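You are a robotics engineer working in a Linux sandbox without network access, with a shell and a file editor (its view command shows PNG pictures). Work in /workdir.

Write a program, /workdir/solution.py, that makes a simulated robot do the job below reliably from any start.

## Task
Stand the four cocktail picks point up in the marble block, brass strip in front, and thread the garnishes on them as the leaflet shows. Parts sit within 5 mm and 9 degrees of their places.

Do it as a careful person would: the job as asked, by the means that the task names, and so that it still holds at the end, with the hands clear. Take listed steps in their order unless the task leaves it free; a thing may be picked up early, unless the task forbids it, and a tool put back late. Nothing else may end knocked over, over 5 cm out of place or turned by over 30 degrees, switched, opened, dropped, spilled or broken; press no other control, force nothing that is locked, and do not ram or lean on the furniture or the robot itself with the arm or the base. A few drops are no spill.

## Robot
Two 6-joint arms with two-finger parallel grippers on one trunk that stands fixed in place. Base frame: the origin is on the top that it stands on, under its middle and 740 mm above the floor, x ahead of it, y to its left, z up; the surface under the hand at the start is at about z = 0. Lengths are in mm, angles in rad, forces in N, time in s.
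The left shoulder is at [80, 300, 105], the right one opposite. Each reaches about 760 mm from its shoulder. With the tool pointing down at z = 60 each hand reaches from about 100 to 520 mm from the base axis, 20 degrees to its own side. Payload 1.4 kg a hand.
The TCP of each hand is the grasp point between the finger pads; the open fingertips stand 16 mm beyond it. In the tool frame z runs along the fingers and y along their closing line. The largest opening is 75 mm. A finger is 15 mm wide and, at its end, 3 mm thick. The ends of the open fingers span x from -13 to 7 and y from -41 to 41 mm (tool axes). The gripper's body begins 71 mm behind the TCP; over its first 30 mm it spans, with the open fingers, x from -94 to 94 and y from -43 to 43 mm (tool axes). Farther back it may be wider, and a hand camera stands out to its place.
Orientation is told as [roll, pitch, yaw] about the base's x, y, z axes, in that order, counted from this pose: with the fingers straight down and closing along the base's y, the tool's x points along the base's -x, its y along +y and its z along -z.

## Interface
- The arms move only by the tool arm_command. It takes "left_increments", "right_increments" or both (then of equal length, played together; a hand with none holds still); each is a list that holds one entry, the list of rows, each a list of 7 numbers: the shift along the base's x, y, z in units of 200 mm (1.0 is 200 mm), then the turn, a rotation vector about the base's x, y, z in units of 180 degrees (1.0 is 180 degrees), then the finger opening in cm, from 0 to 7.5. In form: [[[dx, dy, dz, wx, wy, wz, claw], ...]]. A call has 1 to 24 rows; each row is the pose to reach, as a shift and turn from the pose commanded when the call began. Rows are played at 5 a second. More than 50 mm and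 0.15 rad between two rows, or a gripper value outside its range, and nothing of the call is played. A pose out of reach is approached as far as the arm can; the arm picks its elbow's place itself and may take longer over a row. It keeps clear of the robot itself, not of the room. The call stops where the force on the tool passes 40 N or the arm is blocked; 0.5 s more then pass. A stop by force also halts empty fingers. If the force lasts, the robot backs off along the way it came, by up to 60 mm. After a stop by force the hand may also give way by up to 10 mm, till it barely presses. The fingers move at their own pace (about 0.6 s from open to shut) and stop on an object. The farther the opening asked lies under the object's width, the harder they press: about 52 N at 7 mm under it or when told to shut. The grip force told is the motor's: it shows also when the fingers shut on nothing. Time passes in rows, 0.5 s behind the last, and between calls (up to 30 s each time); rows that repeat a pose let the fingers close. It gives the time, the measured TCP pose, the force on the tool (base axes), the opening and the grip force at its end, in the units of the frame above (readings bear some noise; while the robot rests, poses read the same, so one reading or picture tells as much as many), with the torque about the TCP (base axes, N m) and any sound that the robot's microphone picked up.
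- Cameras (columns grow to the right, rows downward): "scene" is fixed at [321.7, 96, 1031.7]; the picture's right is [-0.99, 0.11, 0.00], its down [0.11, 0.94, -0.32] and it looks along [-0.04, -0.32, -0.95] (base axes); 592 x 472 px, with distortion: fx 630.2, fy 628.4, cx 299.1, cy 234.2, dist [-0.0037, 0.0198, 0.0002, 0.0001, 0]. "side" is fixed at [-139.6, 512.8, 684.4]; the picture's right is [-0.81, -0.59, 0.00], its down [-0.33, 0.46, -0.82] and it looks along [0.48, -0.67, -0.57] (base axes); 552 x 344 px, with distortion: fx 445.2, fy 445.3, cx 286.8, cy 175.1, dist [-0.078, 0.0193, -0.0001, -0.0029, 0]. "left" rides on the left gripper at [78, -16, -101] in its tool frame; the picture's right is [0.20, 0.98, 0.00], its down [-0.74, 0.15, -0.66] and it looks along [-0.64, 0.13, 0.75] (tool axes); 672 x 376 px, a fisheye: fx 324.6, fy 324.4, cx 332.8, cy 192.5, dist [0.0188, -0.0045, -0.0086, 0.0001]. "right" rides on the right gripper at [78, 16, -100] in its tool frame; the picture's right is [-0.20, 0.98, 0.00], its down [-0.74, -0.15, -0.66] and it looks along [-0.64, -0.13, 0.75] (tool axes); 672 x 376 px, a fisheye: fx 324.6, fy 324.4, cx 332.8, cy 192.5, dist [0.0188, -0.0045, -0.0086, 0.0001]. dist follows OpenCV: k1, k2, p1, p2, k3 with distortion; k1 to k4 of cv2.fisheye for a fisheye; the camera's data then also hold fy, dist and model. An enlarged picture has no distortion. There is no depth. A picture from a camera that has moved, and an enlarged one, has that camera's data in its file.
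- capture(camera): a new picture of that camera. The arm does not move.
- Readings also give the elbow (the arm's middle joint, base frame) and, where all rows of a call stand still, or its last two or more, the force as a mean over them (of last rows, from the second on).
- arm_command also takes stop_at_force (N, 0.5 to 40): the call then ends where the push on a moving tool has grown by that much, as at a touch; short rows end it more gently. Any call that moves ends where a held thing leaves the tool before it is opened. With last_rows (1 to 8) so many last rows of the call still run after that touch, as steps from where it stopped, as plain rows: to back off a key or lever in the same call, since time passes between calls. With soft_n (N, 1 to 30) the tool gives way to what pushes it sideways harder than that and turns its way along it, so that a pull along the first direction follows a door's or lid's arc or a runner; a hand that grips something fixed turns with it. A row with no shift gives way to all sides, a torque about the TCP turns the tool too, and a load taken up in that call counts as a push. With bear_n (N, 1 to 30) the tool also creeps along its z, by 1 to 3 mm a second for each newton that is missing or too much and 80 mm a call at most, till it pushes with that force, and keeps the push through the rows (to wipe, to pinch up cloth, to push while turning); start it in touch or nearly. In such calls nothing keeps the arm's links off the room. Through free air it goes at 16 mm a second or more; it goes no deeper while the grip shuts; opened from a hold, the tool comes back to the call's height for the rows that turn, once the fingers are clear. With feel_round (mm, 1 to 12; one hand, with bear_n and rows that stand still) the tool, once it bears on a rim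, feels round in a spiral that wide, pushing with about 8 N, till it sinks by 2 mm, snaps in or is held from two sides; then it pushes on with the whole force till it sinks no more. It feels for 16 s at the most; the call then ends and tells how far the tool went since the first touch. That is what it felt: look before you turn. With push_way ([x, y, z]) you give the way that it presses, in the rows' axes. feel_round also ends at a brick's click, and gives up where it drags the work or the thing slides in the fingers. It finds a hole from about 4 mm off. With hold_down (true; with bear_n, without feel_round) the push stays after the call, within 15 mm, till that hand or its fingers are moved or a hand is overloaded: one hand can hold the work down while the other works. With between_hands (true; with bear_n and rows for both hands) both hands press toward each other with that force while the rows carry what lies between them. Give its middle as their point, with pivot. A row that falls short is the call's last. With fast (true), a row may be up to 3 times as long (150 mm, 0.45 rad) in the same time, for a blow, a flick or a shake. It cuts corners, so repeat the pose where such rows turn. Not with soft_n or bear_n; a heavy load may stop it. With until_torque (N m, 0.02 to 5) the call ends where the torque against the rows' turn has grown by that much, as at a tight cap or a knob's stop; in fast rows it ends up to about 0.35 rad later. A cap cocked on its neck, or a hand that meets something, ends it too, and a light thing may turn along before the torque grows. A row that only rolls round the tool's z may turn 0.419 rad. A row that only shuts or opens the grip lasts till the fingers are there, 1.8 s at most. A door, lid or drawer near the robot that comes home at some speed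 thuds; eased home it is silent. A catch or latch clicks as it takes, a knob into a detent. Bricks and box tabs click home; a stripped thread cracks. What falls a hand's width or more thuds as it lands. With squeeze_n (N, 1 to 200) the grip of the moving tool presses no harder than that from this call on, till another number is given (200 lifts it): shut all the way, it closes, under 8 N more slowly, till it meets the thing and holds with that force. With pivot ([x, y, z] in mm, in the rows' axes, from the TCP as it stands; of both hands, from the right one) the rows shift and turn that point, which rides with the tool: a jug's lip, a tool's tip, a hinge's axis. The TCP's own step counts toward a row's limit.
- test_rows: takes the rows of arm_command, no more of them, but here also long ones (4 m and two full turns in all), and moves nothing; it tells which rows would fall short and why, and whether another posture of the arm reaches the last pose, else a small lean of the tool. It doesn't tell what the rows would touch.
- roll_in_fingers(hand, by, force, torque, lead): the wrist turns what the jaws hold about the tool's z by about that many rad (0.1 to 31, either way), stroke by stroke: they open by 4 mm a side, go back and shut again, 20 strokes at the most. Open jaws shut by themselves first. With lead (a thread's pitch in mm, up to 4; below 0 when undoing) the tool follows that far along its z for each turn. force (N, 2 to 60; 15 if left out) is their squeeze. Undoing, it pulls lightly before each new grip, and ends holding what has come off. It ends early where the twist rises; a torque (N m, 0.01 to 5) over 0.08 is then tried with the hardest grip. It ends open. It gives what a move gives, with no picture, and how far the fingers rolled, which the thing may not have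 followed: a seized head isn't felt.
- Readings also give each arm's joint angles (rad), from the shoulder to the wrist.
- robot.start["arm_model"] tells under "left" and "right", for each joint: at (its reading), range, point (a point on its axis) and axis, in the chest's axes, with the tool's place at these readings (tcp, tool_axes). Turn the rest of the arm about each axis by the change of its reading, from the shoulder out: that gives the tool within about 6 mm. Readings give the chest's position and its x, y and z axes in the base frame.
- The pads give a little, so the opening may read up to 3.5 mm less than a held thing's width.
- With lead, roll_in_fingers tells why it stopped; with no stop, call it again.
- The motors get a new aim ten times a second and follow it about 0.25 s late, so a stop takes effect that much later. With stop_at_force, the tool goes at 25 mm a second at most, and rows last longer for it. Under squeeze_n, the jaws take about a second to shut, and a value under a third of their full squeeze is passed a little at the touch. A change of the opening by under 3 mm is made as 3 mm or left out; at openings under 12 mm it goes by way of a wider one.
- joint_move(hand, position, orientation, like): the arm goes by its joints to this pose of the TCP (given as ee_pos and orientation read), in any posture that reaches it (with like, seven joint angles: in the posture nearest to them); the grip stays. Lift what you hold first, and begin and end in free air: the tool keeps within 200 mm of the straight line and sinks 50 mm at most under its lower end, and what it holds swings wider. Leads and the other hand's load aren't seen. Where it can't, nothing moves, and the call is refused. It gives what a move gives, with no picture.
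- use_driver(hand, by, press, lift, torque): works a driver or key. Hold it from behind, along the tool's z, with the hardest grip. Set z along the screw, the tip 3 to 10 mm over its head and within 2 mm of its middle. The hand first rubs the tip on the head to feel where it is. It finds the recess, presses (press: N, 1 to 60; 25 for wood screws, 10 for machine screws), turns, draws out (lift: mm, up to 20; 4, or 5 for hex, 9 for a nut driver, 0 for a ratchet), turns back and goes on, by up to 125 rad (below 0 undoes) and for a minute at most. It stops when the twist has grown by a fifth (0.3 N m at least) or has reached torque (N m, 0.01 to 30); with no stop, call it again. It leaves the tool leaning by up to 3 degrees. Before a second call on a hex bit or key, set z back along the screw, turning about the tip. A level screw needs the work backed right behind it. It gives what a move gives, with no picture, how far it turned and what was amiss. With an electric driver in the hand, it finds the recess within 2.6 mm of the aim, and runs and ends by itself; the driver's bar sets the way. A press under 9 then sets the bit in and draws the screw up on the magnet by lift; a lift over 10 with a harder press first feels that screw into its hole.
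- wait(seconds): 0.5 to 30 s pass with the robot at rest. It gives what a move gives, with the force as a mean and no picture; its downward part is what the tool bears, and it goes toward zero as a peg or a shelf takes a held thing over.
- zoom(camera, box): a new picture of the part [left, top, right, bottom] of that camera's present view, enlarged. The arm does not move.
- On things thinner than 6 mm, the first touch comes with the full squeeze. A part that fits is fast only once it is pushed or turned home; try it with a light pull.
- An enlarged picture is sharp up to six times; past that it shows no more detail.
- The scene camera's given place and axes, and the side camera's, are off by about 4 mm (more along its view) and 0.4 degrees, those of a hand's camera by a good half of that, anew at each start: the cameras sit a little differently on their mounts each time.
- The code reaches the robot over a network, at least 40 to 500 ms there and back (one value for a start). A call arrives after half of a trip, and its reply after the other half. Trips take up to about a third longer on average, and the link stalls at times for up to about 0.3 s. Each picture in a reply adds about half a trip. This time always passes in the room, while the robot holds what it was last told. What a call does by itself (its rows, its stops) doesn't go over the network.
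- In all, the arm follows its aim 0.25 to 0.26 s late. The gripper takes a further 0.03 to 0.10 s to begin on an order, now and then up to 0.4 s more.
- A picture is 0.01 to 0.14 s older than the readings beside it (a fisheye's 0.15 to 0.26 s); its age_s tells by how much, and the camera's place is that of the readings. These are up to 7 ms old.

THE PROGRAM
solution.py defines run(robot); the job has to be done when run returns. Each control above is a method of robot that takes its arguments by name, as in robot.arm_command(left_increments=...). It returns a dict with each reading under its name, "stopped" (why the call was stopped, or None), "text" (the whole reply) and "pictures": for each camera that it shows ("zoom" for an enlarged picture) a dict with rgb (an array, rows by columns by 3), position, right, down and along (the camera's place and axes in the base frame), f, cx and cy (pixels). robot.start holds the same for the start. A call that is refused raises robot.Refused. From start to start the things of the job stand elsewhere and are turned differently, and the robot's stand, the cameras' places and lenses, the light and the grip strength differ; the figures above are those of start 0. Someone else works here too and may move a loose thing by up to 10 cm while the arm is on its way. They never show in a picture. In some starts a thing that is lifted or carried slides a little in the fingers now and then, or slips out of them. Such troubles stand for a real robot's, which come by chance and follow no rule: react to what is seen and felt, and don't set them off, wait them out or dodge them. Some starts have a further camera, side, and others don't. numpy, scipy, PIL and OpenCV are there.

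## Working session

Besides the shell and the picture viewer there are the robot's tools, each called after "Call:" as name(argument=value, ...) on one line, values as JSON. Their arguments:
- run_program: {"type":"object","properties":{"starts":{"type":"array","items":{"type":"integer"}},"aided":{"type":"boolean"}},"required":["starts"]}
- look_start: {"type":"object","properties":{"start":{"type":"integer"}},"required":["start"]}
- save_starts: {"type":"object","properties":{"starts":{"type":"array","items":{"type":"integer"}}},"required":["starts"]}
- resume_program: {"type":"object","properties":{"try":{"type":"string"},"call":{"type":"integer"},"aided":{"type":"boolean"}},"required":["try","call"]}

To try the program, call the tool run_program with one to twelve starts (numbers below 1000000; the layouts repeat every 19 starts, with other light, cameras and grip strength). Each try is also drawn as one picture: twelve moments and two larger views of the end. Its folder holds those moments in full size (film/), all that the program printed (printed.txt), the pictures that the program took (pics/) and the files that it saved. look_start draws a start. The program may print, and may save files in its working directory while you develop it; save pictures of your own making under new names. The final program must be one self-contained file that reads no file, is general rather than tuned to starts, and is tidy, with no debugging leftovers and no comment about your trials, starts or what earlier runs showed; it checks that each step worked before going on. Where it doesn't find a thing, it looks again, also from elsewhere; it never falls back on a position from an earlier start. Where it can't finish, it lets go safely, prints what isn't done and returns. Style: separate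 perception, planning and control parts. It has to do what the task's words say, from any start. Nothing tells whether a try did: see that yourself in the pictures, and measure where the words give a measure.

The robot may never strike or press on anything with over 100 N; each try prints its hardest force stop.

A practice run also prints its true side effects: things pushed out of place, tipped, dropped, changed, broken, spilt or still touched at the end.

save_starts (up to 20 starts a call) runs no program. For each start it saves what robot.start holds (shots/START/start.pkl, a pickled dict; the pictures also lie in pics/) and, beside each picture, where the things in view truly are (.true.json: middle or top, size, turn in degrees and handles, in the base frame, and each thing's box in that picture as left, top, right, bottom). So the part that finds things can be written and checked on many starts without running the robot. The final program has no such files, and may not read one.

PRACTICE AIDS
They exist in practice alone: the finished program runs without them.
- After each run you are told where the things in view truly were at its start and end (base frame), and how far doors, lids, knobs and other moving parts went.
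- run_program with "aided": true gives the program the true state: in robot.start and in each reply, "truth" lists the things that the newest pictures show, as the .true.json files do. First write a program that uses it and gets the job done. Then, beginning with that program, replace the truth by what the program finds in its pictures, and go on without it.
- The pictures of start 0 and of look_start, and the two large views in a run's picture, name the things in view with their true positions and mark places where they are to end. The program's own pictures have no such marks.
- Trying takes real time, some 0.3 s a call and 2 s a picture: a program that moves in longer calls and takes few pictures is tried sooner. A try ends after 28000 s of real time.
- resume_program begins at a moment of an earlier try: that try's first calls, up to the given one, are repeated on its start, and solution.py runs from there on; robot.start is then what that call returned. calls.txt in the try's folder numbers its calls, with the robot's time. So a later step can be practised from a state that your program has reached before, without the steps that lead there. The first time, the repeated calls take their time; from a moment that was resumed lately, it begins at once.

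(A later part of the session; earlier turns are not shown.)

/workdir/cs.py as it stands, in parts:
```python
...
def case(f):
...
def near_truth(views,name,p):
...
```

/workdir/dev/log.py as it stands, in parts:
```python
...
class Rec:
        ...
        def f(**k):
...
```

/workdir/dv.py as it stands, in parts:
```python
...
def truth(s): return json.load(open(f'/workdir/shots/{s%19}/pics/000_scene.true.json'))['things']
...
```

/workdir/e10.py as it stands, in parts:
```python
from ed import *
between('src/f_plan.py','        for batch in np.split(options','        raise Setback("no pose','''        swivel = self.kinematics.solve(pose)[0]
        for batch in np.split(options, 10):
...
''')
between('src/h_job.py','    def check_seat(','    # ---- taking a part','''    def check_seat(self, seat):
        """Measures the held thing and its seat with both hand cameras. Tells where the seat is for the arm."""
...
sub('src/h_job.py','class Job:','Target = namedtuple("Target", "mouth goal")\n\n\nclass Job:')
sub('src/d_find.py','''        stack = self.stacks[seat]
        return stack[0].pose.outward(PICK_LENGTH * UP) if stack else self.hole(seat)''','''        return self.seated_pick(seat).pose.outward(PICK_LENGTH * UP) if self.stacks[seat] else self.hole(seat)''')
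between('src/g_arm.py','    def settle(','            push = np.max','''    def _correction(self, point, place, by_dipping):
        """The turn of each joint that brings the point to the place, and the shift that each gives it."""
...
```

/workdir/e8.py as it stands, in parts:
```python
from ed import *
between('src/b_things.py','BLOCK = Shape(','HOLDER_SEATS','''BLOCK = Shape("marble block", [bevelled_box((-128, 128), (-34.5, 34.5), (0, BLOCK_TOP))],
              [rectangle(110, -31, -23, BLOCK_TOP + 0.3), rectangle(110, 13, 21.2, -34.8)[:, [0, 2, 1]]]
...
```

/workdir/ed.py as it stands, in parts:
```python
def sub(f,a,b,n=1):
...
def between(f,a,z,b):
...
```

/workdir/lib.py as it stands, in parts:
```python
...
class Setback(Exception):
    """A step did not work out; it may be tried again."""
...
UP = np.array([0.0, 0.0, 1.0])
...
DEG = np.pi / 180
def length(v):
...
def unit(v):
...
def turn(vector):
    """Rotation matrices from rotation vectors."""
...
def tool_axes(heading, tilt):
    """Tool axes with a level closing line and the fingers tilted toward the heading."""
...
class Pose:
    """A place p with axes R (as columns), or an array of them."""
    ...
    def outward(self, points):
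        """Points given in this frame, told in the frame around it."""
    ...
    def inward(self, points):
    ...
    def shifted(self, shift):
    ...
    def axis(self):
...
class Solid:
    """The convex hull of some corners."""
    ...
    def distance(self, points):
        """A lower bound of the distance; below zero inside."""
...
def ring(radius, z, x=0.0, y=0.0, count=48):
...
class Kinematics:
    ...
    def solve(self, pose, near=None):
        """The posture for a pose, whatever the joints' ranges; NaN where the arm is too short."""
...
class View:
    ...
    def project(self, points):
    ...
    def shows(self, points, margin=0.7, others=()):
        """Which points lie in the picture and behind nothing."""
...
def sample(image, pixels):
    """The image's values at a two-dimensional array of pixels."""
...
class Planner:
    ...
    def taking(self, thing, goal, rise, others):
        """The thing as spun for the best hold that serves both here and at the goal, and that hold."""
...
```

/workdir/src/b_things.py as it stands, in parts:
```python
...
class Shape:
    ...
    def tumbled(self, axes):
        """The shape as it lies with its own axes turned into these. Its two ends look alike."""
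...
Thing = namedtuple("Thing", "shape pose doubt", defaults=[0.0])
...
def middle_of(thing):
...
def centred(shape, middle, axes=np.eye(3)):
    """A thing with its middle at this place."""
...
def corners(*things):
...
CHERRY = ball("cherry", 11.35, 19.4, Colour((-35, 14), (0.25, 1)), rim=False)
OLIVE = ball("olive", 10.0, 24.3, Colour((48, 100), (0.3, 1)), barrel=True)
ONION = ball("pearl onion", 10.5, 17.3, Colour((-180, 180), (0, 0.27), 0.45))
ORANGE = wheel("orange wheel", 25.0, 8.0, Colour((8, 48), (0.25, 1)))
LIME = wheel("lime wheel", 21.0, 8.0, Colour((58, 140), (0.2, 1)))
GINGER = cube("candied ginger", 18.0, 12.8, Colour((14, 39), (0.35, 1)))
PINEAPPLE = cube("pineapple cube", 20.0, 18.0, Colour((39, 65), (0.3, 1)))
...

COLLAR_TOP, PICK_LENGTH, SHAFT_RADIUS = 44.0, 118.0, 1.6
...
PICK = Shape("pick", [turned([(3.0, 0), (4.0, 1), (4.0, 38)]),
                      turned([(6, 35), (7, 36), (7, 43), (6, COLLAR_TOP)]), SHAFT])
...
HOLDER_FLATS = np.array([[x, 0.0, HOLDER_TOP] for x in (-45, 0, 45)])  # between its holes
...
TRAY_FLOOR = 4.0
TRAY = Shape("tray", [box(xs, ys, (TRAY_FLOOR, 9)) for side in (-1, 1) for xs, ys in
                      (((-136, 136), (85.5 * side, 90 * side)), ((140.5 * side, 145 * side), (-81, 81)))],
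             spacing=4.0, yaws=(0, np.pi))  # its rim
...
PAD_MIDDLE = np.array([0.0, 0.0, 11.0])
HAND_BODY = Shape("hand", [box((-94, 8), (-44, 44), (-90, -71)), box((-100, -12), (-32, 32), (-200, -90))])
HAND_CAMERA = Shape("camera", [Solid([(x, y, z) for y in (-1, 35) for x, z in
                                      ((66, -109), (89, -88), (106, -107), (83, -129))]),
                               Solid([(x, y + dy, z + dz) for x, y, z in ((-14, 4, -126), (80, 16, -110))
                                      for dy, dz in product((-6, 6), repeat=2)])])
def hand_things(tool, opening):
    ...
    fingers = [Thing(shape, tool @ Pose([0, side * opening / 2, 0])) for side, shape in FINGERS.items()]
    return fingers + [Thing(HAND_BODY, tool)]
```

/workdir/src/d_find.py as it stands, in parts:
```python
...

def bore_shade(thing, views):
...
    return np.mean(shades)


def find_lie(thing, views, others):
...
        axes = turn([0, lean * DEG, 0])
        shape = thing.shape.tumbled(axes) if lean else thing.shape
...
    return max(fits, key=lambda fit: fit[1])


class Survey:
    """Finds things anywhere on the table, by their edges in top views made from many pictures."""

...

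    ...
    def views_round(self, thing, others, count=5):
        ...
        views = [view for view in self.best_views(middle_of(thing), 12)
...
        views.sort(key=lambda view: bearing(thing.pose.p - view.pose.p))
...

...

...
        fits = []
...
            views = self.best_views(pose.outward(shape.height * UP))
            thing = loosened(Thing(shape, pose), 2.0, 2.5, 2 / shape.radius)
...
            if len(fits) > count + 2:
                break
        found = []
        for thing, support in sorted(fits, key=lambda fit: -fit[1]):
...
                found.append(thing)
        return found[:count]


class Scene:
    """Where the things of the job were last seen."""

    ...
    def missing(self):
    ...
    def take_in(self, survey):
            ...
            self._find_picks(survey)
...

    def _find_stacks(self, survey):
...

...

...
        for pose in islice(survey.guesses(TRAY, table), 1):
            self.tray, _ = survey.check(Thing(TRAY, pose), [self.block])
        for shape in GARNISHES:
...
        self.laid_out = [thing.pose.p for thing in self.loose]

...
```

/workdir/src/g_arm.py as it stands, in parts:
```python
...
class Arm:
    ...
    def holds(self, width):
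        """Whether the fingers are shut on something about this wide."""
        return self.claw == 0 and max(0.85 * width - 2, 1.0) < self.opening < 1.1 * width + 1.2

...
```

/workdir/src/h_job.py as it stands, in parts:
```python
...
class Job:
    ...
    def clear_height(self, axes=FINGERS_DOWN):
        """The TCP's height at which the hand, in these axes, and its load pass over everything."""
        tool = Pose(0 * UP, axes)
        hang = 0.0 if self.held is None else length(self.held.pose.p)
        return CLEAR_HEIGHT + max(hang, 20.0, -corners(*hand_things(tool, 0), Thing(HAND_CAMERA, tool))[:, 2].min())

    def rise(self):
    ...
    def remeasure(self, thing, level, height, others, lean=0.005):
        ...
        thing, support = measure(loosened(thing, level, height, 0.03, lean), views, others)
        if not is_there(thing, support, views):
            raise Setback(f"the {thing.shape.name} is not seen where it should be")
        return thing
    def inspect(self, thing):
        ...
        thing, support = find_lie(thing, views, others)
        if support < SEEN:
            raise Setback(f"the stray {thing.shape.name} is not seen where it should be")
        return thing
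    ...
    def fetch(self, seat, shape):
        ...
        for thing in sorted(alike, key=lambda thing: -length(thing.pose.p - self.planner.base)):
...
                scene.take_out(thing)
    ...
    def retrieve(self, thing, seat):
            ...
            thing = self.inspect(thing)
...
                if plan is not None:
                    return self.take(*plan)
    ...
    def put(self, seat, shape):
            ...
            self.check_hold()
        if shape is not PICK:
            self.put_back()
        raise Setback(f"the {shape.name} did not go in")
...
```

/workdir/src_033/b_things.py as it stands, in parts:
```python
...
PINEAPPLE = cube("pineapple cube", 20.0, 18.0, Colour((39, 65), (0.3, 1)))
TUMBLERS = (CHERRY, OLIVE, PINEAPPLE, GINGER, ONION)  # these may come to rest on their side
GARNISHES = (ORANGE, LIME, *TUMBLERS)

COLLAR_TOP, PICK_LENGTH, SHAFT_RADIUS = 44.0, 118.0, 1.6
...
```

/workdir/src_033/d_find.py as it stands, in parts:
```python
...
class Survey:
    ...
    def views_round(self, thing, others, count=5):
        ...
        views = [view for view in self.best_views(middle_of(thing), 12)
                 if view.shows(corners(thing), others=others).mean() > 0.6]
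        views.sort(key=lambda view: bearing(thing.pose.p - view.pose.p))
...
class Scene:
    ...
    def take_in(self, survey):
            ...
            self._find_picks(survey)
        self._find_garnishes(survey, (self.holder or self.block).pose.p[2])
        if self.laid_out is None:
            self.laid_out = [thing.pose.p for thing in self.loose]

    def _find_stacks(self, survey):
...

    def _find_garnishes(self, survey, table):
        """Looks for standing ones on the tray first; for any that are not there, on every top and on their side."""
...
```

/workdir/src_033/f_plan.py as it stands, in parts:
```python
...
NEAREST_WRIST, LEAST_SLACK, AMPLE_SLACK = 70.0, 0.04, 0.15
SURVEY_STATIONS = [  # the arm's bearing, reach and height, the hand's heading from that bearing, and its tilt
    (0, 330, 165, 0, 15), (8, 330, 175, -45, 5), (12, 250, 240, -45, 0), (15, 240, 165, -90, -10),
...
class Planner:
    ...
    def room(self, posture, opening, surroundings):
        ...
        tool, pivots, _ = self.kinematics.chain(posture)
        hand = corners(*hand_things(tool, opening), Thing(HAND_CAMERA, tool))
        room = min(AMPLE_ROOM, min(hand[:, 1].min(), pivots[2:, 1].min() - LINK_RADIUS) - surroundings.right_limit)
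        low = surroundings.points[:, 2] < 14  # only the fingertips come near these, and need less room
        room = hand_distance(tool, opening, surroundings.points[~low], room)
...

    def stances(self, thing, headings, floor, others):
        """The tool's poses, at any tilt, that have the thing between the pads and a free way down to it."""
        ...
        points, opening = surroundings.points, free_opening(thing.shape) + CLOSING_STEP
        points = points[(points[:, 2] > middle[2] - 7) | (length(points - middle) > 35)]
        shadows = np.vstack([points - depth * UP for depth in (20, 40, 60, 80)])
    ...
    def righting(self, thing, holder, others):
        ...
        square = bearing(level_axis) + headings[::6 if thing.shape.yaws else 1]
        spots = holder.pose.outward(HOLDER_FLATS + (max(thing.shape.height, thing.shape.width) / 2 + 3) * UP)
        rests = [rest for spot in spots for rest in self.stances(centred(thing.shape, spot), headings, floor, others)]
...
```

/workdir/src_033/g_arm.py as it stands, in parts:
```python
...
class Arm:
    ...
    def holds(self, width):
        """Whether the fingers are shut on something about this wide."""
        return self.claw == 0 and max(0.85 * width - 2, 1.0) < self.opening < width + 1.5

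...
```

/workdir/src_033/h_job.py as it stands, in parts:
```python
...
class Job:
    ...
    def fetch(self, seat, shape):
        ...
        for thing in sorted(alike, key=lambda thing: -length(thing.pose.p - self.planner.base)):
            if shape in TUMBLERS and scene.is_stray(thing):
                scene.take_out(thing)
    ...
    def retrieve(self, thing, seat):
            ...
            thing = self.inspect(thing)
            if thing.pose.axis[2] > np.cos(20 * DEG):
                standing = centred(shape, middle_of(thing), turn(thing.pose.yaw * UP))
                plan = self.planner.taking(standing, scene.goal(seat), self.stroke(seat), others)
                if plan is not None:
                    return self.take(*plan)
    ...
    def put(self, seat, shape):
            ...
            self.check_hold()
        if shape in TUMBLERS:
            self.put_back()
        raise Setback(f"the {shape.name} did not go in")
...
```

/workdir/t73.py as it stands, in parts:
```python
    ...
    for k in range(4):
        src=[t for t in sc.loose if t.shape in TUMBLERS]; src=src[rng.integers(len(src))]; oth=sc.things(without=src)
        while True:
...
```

```bash
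cd /workdir && python3 - <<'EOF'
from ed import sub,between
sub('src/g_arm.py',"< self.opening < width + 1.5","< self.opening < 1.1 * width + 1.2")
sub('src/b_things.py',"""TUMBLERS = (CHERRY, OLIVE, PINEAPPLE, GINGER, ONION)  # these may come to rest on their side
GARNISHES = (ORANGE, LIME, *TUMBLERS)
""","""GARNISHES = (ORANGE, LIME, CHERRY, PINEAPPLE, OLIVE, GINGER, ONION)
""")
between('src/d_find.py','def find_lie(','class Survey','''def bore_shade(thing, views):
    """By what share the garnish is darker where its bore should show, beyond what any shading explains."""
    shades = [0.0]
    for view, end in product(views, (0, 1)):
        rings = thing.pose.outward([ring(radius, end * thing.shape.height) for radius in (1.5, 5.5)])
        if (2 * end - 1) * unit(view.pose.p - rings[0, 0]) @ thing.pose.axis > 0.35:
            inner, outer = np.percentile(sample(view.rgb, view.project(rings)).sum(-1), 25, axis=1)
            shades.append(0.8 - min(inner / (outer + 1), 1))
    return np.mean(shades)


def find_lie(thing, views, others):
    """Fits the garnish in every way that it may lie. Gives the best fit, and how well its edges and bore show."""
    place, fits = [*middle_of(thing)[:2], corners(thing)[:, 2].min()], []
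    for lean, yaws in ((0, 90), (25, 360), (60, 360), (90, 180)):
        axes = turn([0, lean * DEG, 0])
        shape = thing.shape.tumbled(axes) if lean else thing.shape
        for yaw in range(0, yaws, 30):
            fitted = Thing(shape, Pose(place, turn(yaw * DEG * UP)))
            for shift in (3.0, 1.0):
                fitted, support = measure(loosened(Thing(shape, fitted.pose), shift, shift, 0.15, 0.15), views, others)
            lie = centred(thing.shape, middle_of(fitted), fitted.pose.R @ axes)
            fits.append((lie, support + bore_shade(lie, views) / 2))
    return max(fits, key=lambda fit: fit[1])


''')
sub('src/d_find.py',"""                 if view.shows(corners(thing), others=others).mean() > 0.6]""","""                 if view.shows((corners(thing) + middle_of(thing)) / 2, others=others).mean() > 0.7]""")
between('src/d_find.py','    def find(self, shape, z','class Scene','''    def find(self, shape, z, count=1, known=(), fit=measure, top=None):
        """Up to so many things of this shape at this height, on the top if one is given, the surest first."""
        fits = []
        for pose in islice(self.guesses(shape, z), 60 if count else 0):
            taken = [*known, *(thing for thing, support in fits if support > WELL_SEEN)]
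            views = self.best_views(pose.outward(shape.height * UP))
            thing = loosened(Thing(shape, pose), 2.0, 2.5, 2 / shape.radius)
            borne = top is None or top.shape.bounds.distance(top.pose.inward(pose.p)) < 8
            if borne and len(views) > 1 and not overlaps(thing, taken) and has_its_colour(thing, views):
                fits.append(fit(thing, views, known))
            if len(fits) > count + 2:
                break
        found = []
        for thing, support in sorted(fits, key=lambda fit: -fit[1]):
            if support > SEEN and not overlaps(thing, [*known, *found]):
                found.append(thing)
        return found[:count]


''')
sub('src/d_find.py',"""        self._find_garnishes(survey, (self.holder or self.block).pose.p[2])
        if self.laid_out is None:
            self.laid_out = [thing.pose.p for thing in self.loose]
""","""        table = (self.holder or self.block).pose.p[2]
        self._find_laid_out(survey, table)
        self._find_strays(survey, table)
""")
between('src/d_find.py','    def _find_garnishes(',None,'''    def _lacking(self, shape):
        return sum(wanted is shape for _, wanted in self.missing()) - sum(thing.shape is shape for thing in self.loose)

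    def _find_laid_out(self, survey, table):
        """Finds the garnishes that stand on the tray where they were first seen."""
        for pose in islice(survey.guesses(TRAY, table), 1):
            self.tray, _ = survey.check(Thing(TRAY, pose), [self.block])
        for shape in GARNISHES:
            found = survey.find(shape, table + TRAY_FLOOR, self._lacking(shape), self.things())
            self.loose += [thing for thing in found if self.laid_out is None or not self.is_stray(thing)]
        self.laid_out = [thing.pose.p for thing in self.loose]

    def _find_strays(self, survey, table):
        """Looks for the other garnishes on the table, the block and the holder, however they lie."""
        for top, shape in product((None, *filter(None, (self.block, self.holder))), GARNISHES):
            z = table + (top.shape.height if top else TRAY_FLOOR / 2)
            self.loose += survey.find(shape, z, self._lacking(shape), self.things(), find_lie, top)


''')
sub('src/h_job.py',"if shape in TUMBLERS and scene.is_stray(thing):","if scene.is_stray(thing):")
sub('src/h_job.py',"if shape in TUMBLERS:\n","if shape is not PICK:\n")
sub('src/h_job.py',"""        if not is_there(thing, support, views):
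            raise Setback(f"the stray""","""        if support < SEEN:
            raise Setback(f"the stray""")
sub('src/h_job.py',"""            if thing.pose.axis[2] > np.cos(20 * DEG):
                standing = centred(shape, middle_of(thing), turn(thing.pose.yaw * UP))
                plan = self.planner.taking(standing, scene.goal(seat), self.stroke(seat), others)
""","""            if thing.pose.axis[2] > np.cos(35 * DEG):
                plan = self.planner.taking(thing, scene.goal(seat), self.stroke(seat), others)
""")
EOF
python3 build.py && cat > t85.py <<'EOF'
# full take_in on recorded surveys; compare the strays with the truth
from cs import *
import re
def run_case(f):
    D=case(f); S=Survey(D['views']); sc=Scene(); sc.stacks=[[None]*c for c in D['counts']]; st=int(f.split('_')[2])
    first=[np.array(t['centre']) for t in truth(st) if t['centre'][2]<17 and 'block' not in t['name']]
    first.append(None); sc.laid_out=[]
    def is_stray(thing):
        if sc.laid_out: return Scene.is_stray(sc,thing)
        return not any(length((p-thing.pose.p)[:2])<16 for p in first[:-1])
    sc.is_stray=is_stray
    t0=time.time(); sc.take_in(S); out=[]
    for t in sc.loose:
        if Scene.is_stray(sc,t):
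            m=middle_of(t); T=near_truth(D['views'],t.shape.name,m); le=round(np.arccos(abs(t.pose.axis[2]))/DEG)
            ok=T and length(np.array(T['centre'])-m)<20
            out.append(f"{t.shape.name[:3]} {m.round()} lean {le}/"+(str(min(T['tilt'],180-T['tilt'])) if ok else 'NOTRUE'))
    print(f[8:-4],f'{time.time()-t0:.0f}s',' | '.join(out),'LACK' if any(sc._lacking(s) for s in GARNISHES) else '',[s.name for s in GARNISHES if sc._lacking(s)] or '',flush=True)
for a in sys.argv[1:]: run_case(glob.glob(f'cases/s_*{a}.pkl')[0])
EOF
export OMP_NUM_THREADS=1; (python3 t85.py 1124_834 1124_874 1125_981 1125_1087 1126_552 1126_670 1128_537 > v/l0.txt 2>&1 &); timeout 570 python3 t85.py 1126_1192 1126_1247 1127_1006 1127_2471 1129_998 1129_608 1128_340 1124_726 > v/l1.txt 2>&1; cat v/l0.txt v/l1.txt | sed 's/  */ /g'
```

```text
033_1124_834 29s oli [ 364. -232. 6.] lean 84/86 
033_1124_874 40s oli [ 364. -231. 7.] lean 84/86 
033_1125_981 62s che [ 206. -103. 14.] lean 4/NOTRUE | pea [346. -69. 8.] lean 80/77 
033_1125_1087 68s che [ 206. -102. 14.] lean 5/NOTRUE | pea [346. -69. 8.] lean 81/77 
033_1126_552 62s pea [ 367. -200. 10.] lean 63/63 
033_1126_1192 33s oli [ 259. -253. 16.] lean 84/86 
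033_1126_1247 42s oli [ 259. -252. 17.] lean 82/86 
033_1127_1006 55s pea [341. -88. 5.] lean 63/63 
033_1127_2471 56s oli [343. -74. 4.] lean 84/86 LACK ['cherry']
033_1129_998 30s oli [177. -68. 13.] lean 82/82 
033_1129_608 46s pin [ 309. -108. 7.] lean 1/0 | oli [177. -68. 12.] lean 82/82 
033_1128_340 31s oli [196. 27. 12.] lean 84/86 
033_1124_726 41s oli [ 364. -232. 6.] lean 84/86 | che [ 414. -152. 40.] lean 58/62 
```

```bash
cd /workdir && sleep 45; tail -n 2 v/l0.txt | sed 's/  */ /g'; python3 - <<'EOF'
from ed import sub,between
sub('src/f_plan.py',"""        hand = corners(*hand_things(tool, opening), Thing(HAND_CAMERA, tool))
        room = min(AMPLE_ROOM, min(hand[:, 1].min(), pivots[2:, 1].min() - LINK_RADIUS) - surroundings.right_limit)
""","""        rightmost = min(hand_corners(tool, opening)[:, 1].min(), pivots[2:, 1].min() - LINK_RADIUS)
        wrist = length(surroundings.points[:, None] - np.linspace(*pivots[3:5], 3)).min() - LINK_RADIUS
        lowest = corners(Thing(HAND_BODY, tool), Thing(HAND_CAMERA, tool))[:, 2].min()
        room = min(AMPLE_ROOM, rightmost - surroundings.right_limit, wrist, lowest)
""")
sub('src/f_plan.py',"""            hand = corners(*hand_things(tool, opening), Thing(HAND_CAMERA, tool))
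            if (hand[:, 2] > np.minimum(floor + 8, middle[2] - 8 + length(hand - middle) / 12)).all():
""","""            hand = hand_corners(tool, opening)
            above_floor = hand[:, 2] > np.minimum(floor + 8, middle[2] - 8 + length(hand - middle) / 12)
            if above_floor.all() and (known_ground.distance(hand) < 20 + hand[:, 2] / 5).all():
""")
sub('src/f_plan.py',"""        points = points[(points[:, 2] > middle[2] - 7)""","""        ground = np.vstack([points, middle, self.base]) * [1, 1, 0]
        known_ground = Solid(np.vstack([ground, ground + 600 * UP]))  # other things may stand round it
        points = points[(points[:, 2] > middle[2] - 7)""")
sub('src/f_plan.py',"(max(thing.shape.height, thing.shape.width) / 2 + 3) * UP","(min(thing.shape.radius, 11) + 4) * UP")
sub('src/h_job.py',"""        tool = Pose(0 * UP, axes)
        hang = 0.0 if self.held is None else length(self.held.pose.p)
        return CLEAR_HEIGHT + max(hang, 20.0, -corners(*hand_things(tool, 0), Thing(HAND_CAMERA, tool))[:, 2].min())
""","""        hang = 0.0 if self.held is None else length(self.held.pose.p)
        return CLEAR_HEIGHT + max(hang, 20.0, -hand_corners(Pose(0 * UP, axes), 0)[:, 2].min())
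""")
sub('src/b_things.py',"""    return fingers + [Thing(HAND_BODY, tool)]
""","""    return fingers + [Thing(HAND_BODY, tool)]


def hand_corners(tool, opening):
    return corners(*hand_things(tool, opening), Thing(HAND_CAMERA, tool))
""")
EOF
python3 build.py; sed -i 's/t.shape in TUMBLERS/t.shape in GARNISHES[2:]/' t73.py; export OMP_NUM_THREADS=1; (python3 t73.py 0 > v/l0.txt 2>&1 &); timeout 500 python3 t73.py 1 > v/l1.txt 2>&1; sleep 10; cat v/l0.txt v/l1.txt | sed 's/  */ /g'
```

```text
033_1126_552 62s pea [ 367. -200. 10.] lean 63/63 
033_1126_670 114s LACK ['pearl onion']
1124 pin z40 b46 g(46,55) r(60,-35) lean0 3s | che z12 b-66 g(-66,10) r(-15,5) lean88 3s THEN g(-15,50) r(60,-40) lean2 | pin z10 b87 g(87,5) r(-15,5) lean90 2s THEN g(-15,50) r(60,-40) lean0 | che [ 397. -201. 8.] NONE
1126 pea z12 b-83 g(97,-15) r(-15,55) lean19 2s | che z17 b-43 g(122,-15) r(-15,55) lean17 2s | pin [ 396. -223. 11.] NONE | pin z45 b-41 g(139,-30) r(-15,55) lean5 2s
1128 pea z7 b-51 g(129,-15) r(-75,55) lean16 2s | can z40 b-14 g(76,45) r(-90,40) lean90 2s THEN g(0,35) r(75,-45) lean10 | oli z11 b69 g(69,20) r(75,-45) lean20 3s | che z8 b59 g(164,-15) r(-75,25) lean88 2s THEN g(-3,40) r(75,-45) lean7
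1130 che z15 b66 g(111,15) r(45,20) lean90 2s THEN g(0,45) r(105,-45) lean0 | che z15 b-46 g(89,15) r(-45,25) lean90 2s THEN g(-0,45) r(105,-45) lean0 | che z11 b-22 g(8,5) r(30,0) lean88 2s THEN g(0,40) r(105,-45) lean3 | pin z10 b-39 g(51,10) r(-90,30) lean90 2s THEN g(0,45) r(105,-45) lean0
1132 che z41 b34 g(34,50) r(105,-40) lean0 3s | oli z40 b35 g(140,-35) r(90,-25) lean87 3s THEN g(-15,45) r(105,-40) lean2 | pin z10 b46 g(-44,10) r(-105,35) lean90 2s THEN g(-15,50) r(105,-40) lean0 | can [ 397. -176. 5.] NONE
1125 pin z42 b46 g(46,45) r(75,-40) lean5 2s | che z13 b45 g(45,-15) r(-30,55) lean13 2s | pin z42 b-40 g(-40,55) r(75,-35) lean0 2s | oli z42 b50 g(-40,45) r(75,-35) lean89 2s THEN g(-12,50) r(75,-40) lean1
1127 oli z11 b25 g(-50,-5) r(-75,30) lean90 2s THEN g(-3,45) r(105,-45) lean0 | che z12 b46 g(151,5) r(-75,40) lean90 2s THEN g(-3,45) r(105,-45) lean0 | pin [ 356. -105. 7.] NONE | pin [412. 27. 41.] NONE
1129 pea z8 b-51 g(129,-15) r(-75,55) lean16 2s | can z6 b59 g(149,-10) r(75,-20) lean90 1s THEN g(75,-25) r(75,-20) lean90 | che z9 b60 g(135,-5) r(60,-40) lean88 2s THEN g(95,-35) r(90,-25) lean90 | can z10 b28 g(28,5) r(-0,5) lean90 1s THEN g(0,40) r(90,-45) lean5
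1131 che z38 b8 g(8,50) r(105,-45) lean4 3s | che z38 b-14 g(-14,55) r(105,-30) lean0 3s | oli z37 b-9 g(-9,50) r(105,-40) lean4 3s | che z38 b51 g(51,55) r(105,-35) lean6 3s
1133 che z8 b-37 g(128,-15) r(-75,55) lean17 2s | oli z7 b61 g(106,-15) r(45,-20) lean90 2s THEN g(0,50) r(75,-40) lean0 | che z8 b-19 g(146,-15) r(-75,55) lean16 2s | pea z41 b-52 g(23,45) r(-105,30) lean74 2s THEN g(-4,-10) r(-75,55) lean9
```

```bash
cd /workdir && python3 - <<'EOF'
from ed import sub,between
between('src/f_plan.py','    def stances(',None,'''    def stances(self, thing, heading, floor, others):
        """The tool's poses, at any tilt, that have the thing between the pads and a free way down to it."""
        surroundings, middle = self.surroundings(thing, others, None), middle_of(thing)
        middle[2] = max(middle[2], corners(thing)[:, 2].min() + 7)
        ground = np.vstack([corners(thing, *others), self.base]) * [1, 1, 0]
        known_ground = Solid(np.vstack([ground, ground + 600 * UP]))  # unknown things may stand round it
        points, opening = surroundings.points, free_opening(thing.shape) + CLOSING_STEP
        points = points[(points[:, 2] > middle[2] - 7) | (length(points - middle) > 35)]
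        shadows = np.vstack([points - depth * UP for depth in (20, 40, 60, 80)])
        surroundings = surroundings._replace(points=np.vstack([points, shadows[shadows[:, 2] > middle[2] - 7]]))
        turns, tilts = np.array(list(product(range(0, 360, 15), range(-50, 61, 5)))).T * DEG
        axes = tool_axes(heading + turns, tilts)
        tools = Pose(middle - axes @ PAD_MIDDLE, axes)
        postures = self.kinematics.solve(tools.shifted([[0 * UP], [LIFT * UP]]))
        slack = self.slack(postures).min(0)
        for index in np.flatnonzero(slack > LEAST_SLACK):
            tool = Pose(tools.p[index], axes[index])
            hand = hand_corners(tool, opening)
            above_floor = hand[:, 2] > np.minimum(floor + 8, middle[2] - 8 + length(hand - middle) / 12)
            if above_floor.all() and (known_ground.distance(hand) < 20 + hand[:, 2] / 5).all():
                room = self.room(postures[0, index], opening, surroundings)
                if room > 1:
                    yield Choice(-AMPLE_SLACK / min(slack[index], AMPLE_SLACK) - 3 * AMPLE_ROOM / room, tool)

    def righting(self, thing, holder, others):
        """The tool's poses to take a fallen garnish and to stand it on the holder, where the hand can tilt far.

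        If no grip serves for that, the garnish is laid there with its bore toward the arm, for the next grip.
        """
        floor, best = holder.pose.p[2] + TRAY_FLOOR, Choice(-np.inf, None)
        square = bearing(thing.pose.R[:, 0] if thing.pose.axis[2] > 0.98 else thing.pose.axis)
        grips = list(self.stances(thing, square, floor, others))
        for spot in holder.pose.outward(HOLDER_FLATS + (min(thing.shape.radius, 11) + 4) * UP):
            outward = (spot - self.base) * [1, 1, 0]
            for rest, grip in product(self.stances(centred(thing.shape, spot), 0.0, floor, others), grips):
                bore = rest.plan.R @ grip.plan.R.T @ thing.pose.axis
                lean, askew = np.arccos(np.abs([bore[2], bore @ unit(outward)]).clip(0, 1)) / DEG
                merit = grip.merit + rest.merit - 6 * abs(np.sin(2 * (grip.plan.yaw - square)))
                merit -= min((lean / 9) ** 3, 15 + askew / 5 + abs(length(outward) - NIMBLE_REACH) / 10)
                if merit > best.merit:
                    best = Choice(merit, (grip.plan, rest.plan))
        return best.plan


''')
sub('src/f_plan.py',"SURVEY_STATIONS = [","NIMBLE_REACH = 260.0  # this far from the arm's base the hand can tilt most\nSURVEY_STATIONS = [")
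EOF
python3 build.py; export OMP_NUM_THREADS=1; (python3 t85.py 1128_537 > v/l2.txt 2>&1 &) ; timeout 500 python3 t73.py 1 > v/l1.txt 2>&1;  timeout 250 python3 t73.py 0 > v/l0.txt 2>&1; cat v/l0.txt v/l1.txt v/l2.txt | sed 's/  */ /g; s/ [0-9]s//g'
```

```text
1124 pin z40 b46 g(46,55) r(60,-35) lean0 | che z12 b-66 g(-66,10) r(-0,15) lean82 THEN g(-0,45) r(60,-45) lean8 | pin z10 b87 g(132,10) r(30,10) lean90 THEN g(-15,50) r(60,-40) lean0 | che [ 397. -201. 8.] NONE
1126 pea z12 b-83 g(97,-10) r(-15,55) lean24 | che z17 b-43 g(122,-15) r(-15,55) lean17 | pin [ 396. -223. 11.] NONE | pin z45 b-41 g(-11,40) r(-15,40) lean90 THEN g(-45,45) r(90,-40) lean5
1128 pea z7 b-51 g(129,-15) r(-75,55) lean16 | can z40 b-14 g(151,-30) r(-75,55) lean16 | oli z11 b69 g(69,20) r(75,-45) lean20 | che z8 b59 g(164,-15) r(-75,25) lean88 THEN g(-3,40) r(75,-45) lean7
1130 che z15 b66 g(126,-10) r(45,-10) lean86 THEN g(-15,40) r(105,-45) lean1 | che z15 b-46 g(89,15) r(-45,35) lean83 THEN g(-0,50) r(105,-45) lean2 | che z11 b-22 g(-7,15) r(15,15) lean88 THEN g(-0,45) r(105,-45) lean2 | pin z10 b-39 g(51,10) r(-90,40) lean90 THEN g(0,45) r(105,-45) lean0
1132 che z41 b34 g(34,50) r(105,-40) lean0 | oli z40 b35 g(140,-35) r(90,-25) lean87 THEN g(-15,45) r(105,-40) lean2 | pin z10 b46 g(-44,10) r(-105,35) lean90 THEN g(-15,50) r(105,-40) lean0 | can z5 b-87 g(138,-5) r(30,-5) lean90 THEN g(-15,50) r(105,-40) lean0
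1125 pin z42 b46 g(46,45) r(75,-40) lean5 | che z13 b45 g(45,-15) r(-30,55) lean13 | pin z42 b-40 g(-40,55) r(75,-35) lean0 | oli z42 b50 g(155,-15) r(90,-30) lean89 THEN g(-15,50) r(75,-40) lean1
1127 oli z11 b25 g(115,20) r(90,-35) lean84 THEN g(-9,40) r(105,-45) lean1 | che z12 b46 g(136,-15) r(-90,45) lean85 THEN g(-9,40) r(105,-45) lean0 | pin z7 b-56 g(154,-15) r(15,-15) lean90 THEN g(-15,45) r(105,-45) lean0 | pin z41 b-41 g(154,-10) r(15,-10) lean90 THEN g(-0,55) r(90,-35) lean0
1129 pea z8 b-51 g(129,-15) r(-75,55) lean16 | can z6 b59 g(149,-10) r(75,-20) lean90 THEN g(-15,40) r(90,-45) lean5 | che z9 b60 g(150,-15) r(-90,40) lean83 THEN g(-11,40) r(60,-40) lean3 | can z10 b28 g(13,10) r(-15,15) lean85 THEN g(0,45) r(90,-45) lean5
1131 che z38 b8 g(8,50) r(105,-45) lean4 | che z38 b-14 g(-14,55) r(105,-30) lean0 | oli z37 b-9 g(-9,50) r(105,-40) lean4 | che z38 b51 g(51,55) r(105,-35) lean6
1133 che z8 b-37 g(-37,15) r(90,-45) lean20 | oli z7 b61 g(-29,20) r(90,-20) lean87 THEN g(-2,45) r(75,-40) lean2 | che z8 b-19 g(146,-15) r(-75,55) lean16 | pea z41 b-52 g(38,55) r(90,-35) lean90 THEN g(-12,50) r(75,-40) lean0
033_1128_537 103s oli [196. 27. 12.] lean 83/86 LACK ['orange wheel']
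```

```bash
cd /workdir && ls && wc -l src/*.py dev/*.py && cat build.py && cat dev/toss.py
```

```text
ba.py
bias.py
build.py
cases
cs.py
dev
dips.py
dv.py
e1.py
e10.py
e2.py
e3.py
e4.py
e5.py
e6.py
e7.py
e8.py
e9.py
ed.py
fits.py
geo.py
grips.py
kin.py
lib.py
lint.py
mont.py
nt.sh
pb.py
pics
pm.py
probe_base.py
runs
shots
show.py
solution.py
src
src_014
src_019
src_024
src_026
src_027
src_030
src_031
src_033
start0
t1.py
t10.py
t11.py
t12.py
t13.py
t14.py
t15.py
t16.py
t17.py
t18.py
t19.py
t2.py
t20.py
t21.py
t22.py
t23.py
t24.py
t25.py
t26.py
t27.py
t28.py
t29.py
t3.py
t30.py
t31.py
t32.py
t33.py
t34.py
t35.py
t36.py
t37.py
t38.py
t39.py
t4.py
t40.py
t41.py
t42.py
t43.py
t44.py
t45.py
t46.py
t47.py
t48.py
t49.py
t5.py
t50.py
t51.py
t52.py
t53.py
t54.py
t55.py
t56.py
t57.py
t58.py
t59.py
t6.py
t60.py
t61.py
t62.py
t63.py
t64.py
t65.py
t66.py
t67.py
t68.py
t69.py
t7.py
t70.py
t71.py
t72.py
t73.py
t74.py
t75.py
t76.py
t77.py
t78.py
t79.py
t8.py
t80.py
t81.py
t82.py
t83.py
t84.py
t85.py
t9.py
v
   221 src/a_base.py
   159 src/b_things.py
   252 src/c_camera.py
   381 src/d_find.py
    51 src/e_eye.py
   219 src/f_plan.py
   168 src/g_arm.py
   310 src/h_job.py
    17 dev/drop.py
     9 dev/dropplan.py
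    87 dev/log.py
    32 dev/probe.py
    15 dev/rest.py
    12 dev/selfc.py
    36 dev/toss.py
  1969 total
import glob, sys
src=''.join(open(f).read() for f in sorted(glob.glob('/workdir/src/*.py')))
open('/workdir/lib.py','w').write(src)
if len(sys.argv)>1:
    out=src.rstrip('\n')+'\n'
    if sys.argv[1]!='final':
        for f in sys.argv[1:]: out+='\n\n'+open(f'/workdir/dev/{f}.py').read()
    open('/workdir/solution.py','w').write(out)
_put = Job.put; PLAN = {}
def toss(self, seat):
    rng = PLAN['rng']; P = self.planner
    for _ in range(300):
        p = self.source.place + rng.uniform(0.0, 0.95) * (self.scene.hole(seat) - self.source.place); p[2] = 150
        tool = Pose(p, tool_axes(bearing(p - P.base) + rng.uniform(-50, 50) * DEG, rng.uniform(85, 115) * DEG))
        q = P.kinematics.solve(tool)
        if P.slack(q) > 0.08 and P.room(q, 40, P.surroundings(Thing(CHERRY, Pose(p + [500, 0, 0])), self.scene.things(), None)) > 12: break
    else: return
    self.go_over(tool)
    if not self.holding(): raise Setback('lost')
    note('== TOSS', self.held.shape.name, p); self.let_go()
    raise Setback('tossed')
def put(self, seat, shape):
    if not PLAN:
        PLAN['rng'] = np.random.default_rng(int(self.arm.robot.start['pictures']['scene']['rgb'].sum())); PLAN['done'] = set()
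    n = len(self.scene.missing())
    if shape in TUMBLERS and n not in PLAN['done']:
        PLAN['done'].add(n)
        if PLAN['rng'].uniform() < 0.7: toss(self, seat)
    return _put(self, seat, shape)
Job.put = put
tl = lambda T: round(np.arctan2((turn(T.yaw * UP).T @ T.axis)[0], -T.axis[2]) / DEG)
_ins = Job.inspect
def inspect(self, thing):
    r = _ins(self, thing); note('== INSPECT', r.shape.name, middle_of(r), 'lean', round(np.arccos(r.pose.axis[2]) / DEG), 'toward', round(bearing(r.pose.axis) / DEG)); return r
Job.inspect = inspect
_rt = Planner.righting
def righting(self, thing, *a):
    r = _rt(self, thing, *a)
    note('== RIGHTING', r and (round(r[0].yaw / DEG), tl(r[0]), round(r[1].yaw / DEG), tl(r[1]), 'lean', round(np.arccos(abs((r[1].R @ r[0].R.T @ thing.pose.axis)[2])) / DEG))); return r
Planner.righting = righting
_ti2 = Scene.take_in
def take_in2(self, survey):
    _ti2(self, survey); note('== STRAYS', [(t.shape.name[:3], middle_of(t)) for t in self.loose if self.is_stray(t)])
Scene.take_in = take_in2
```

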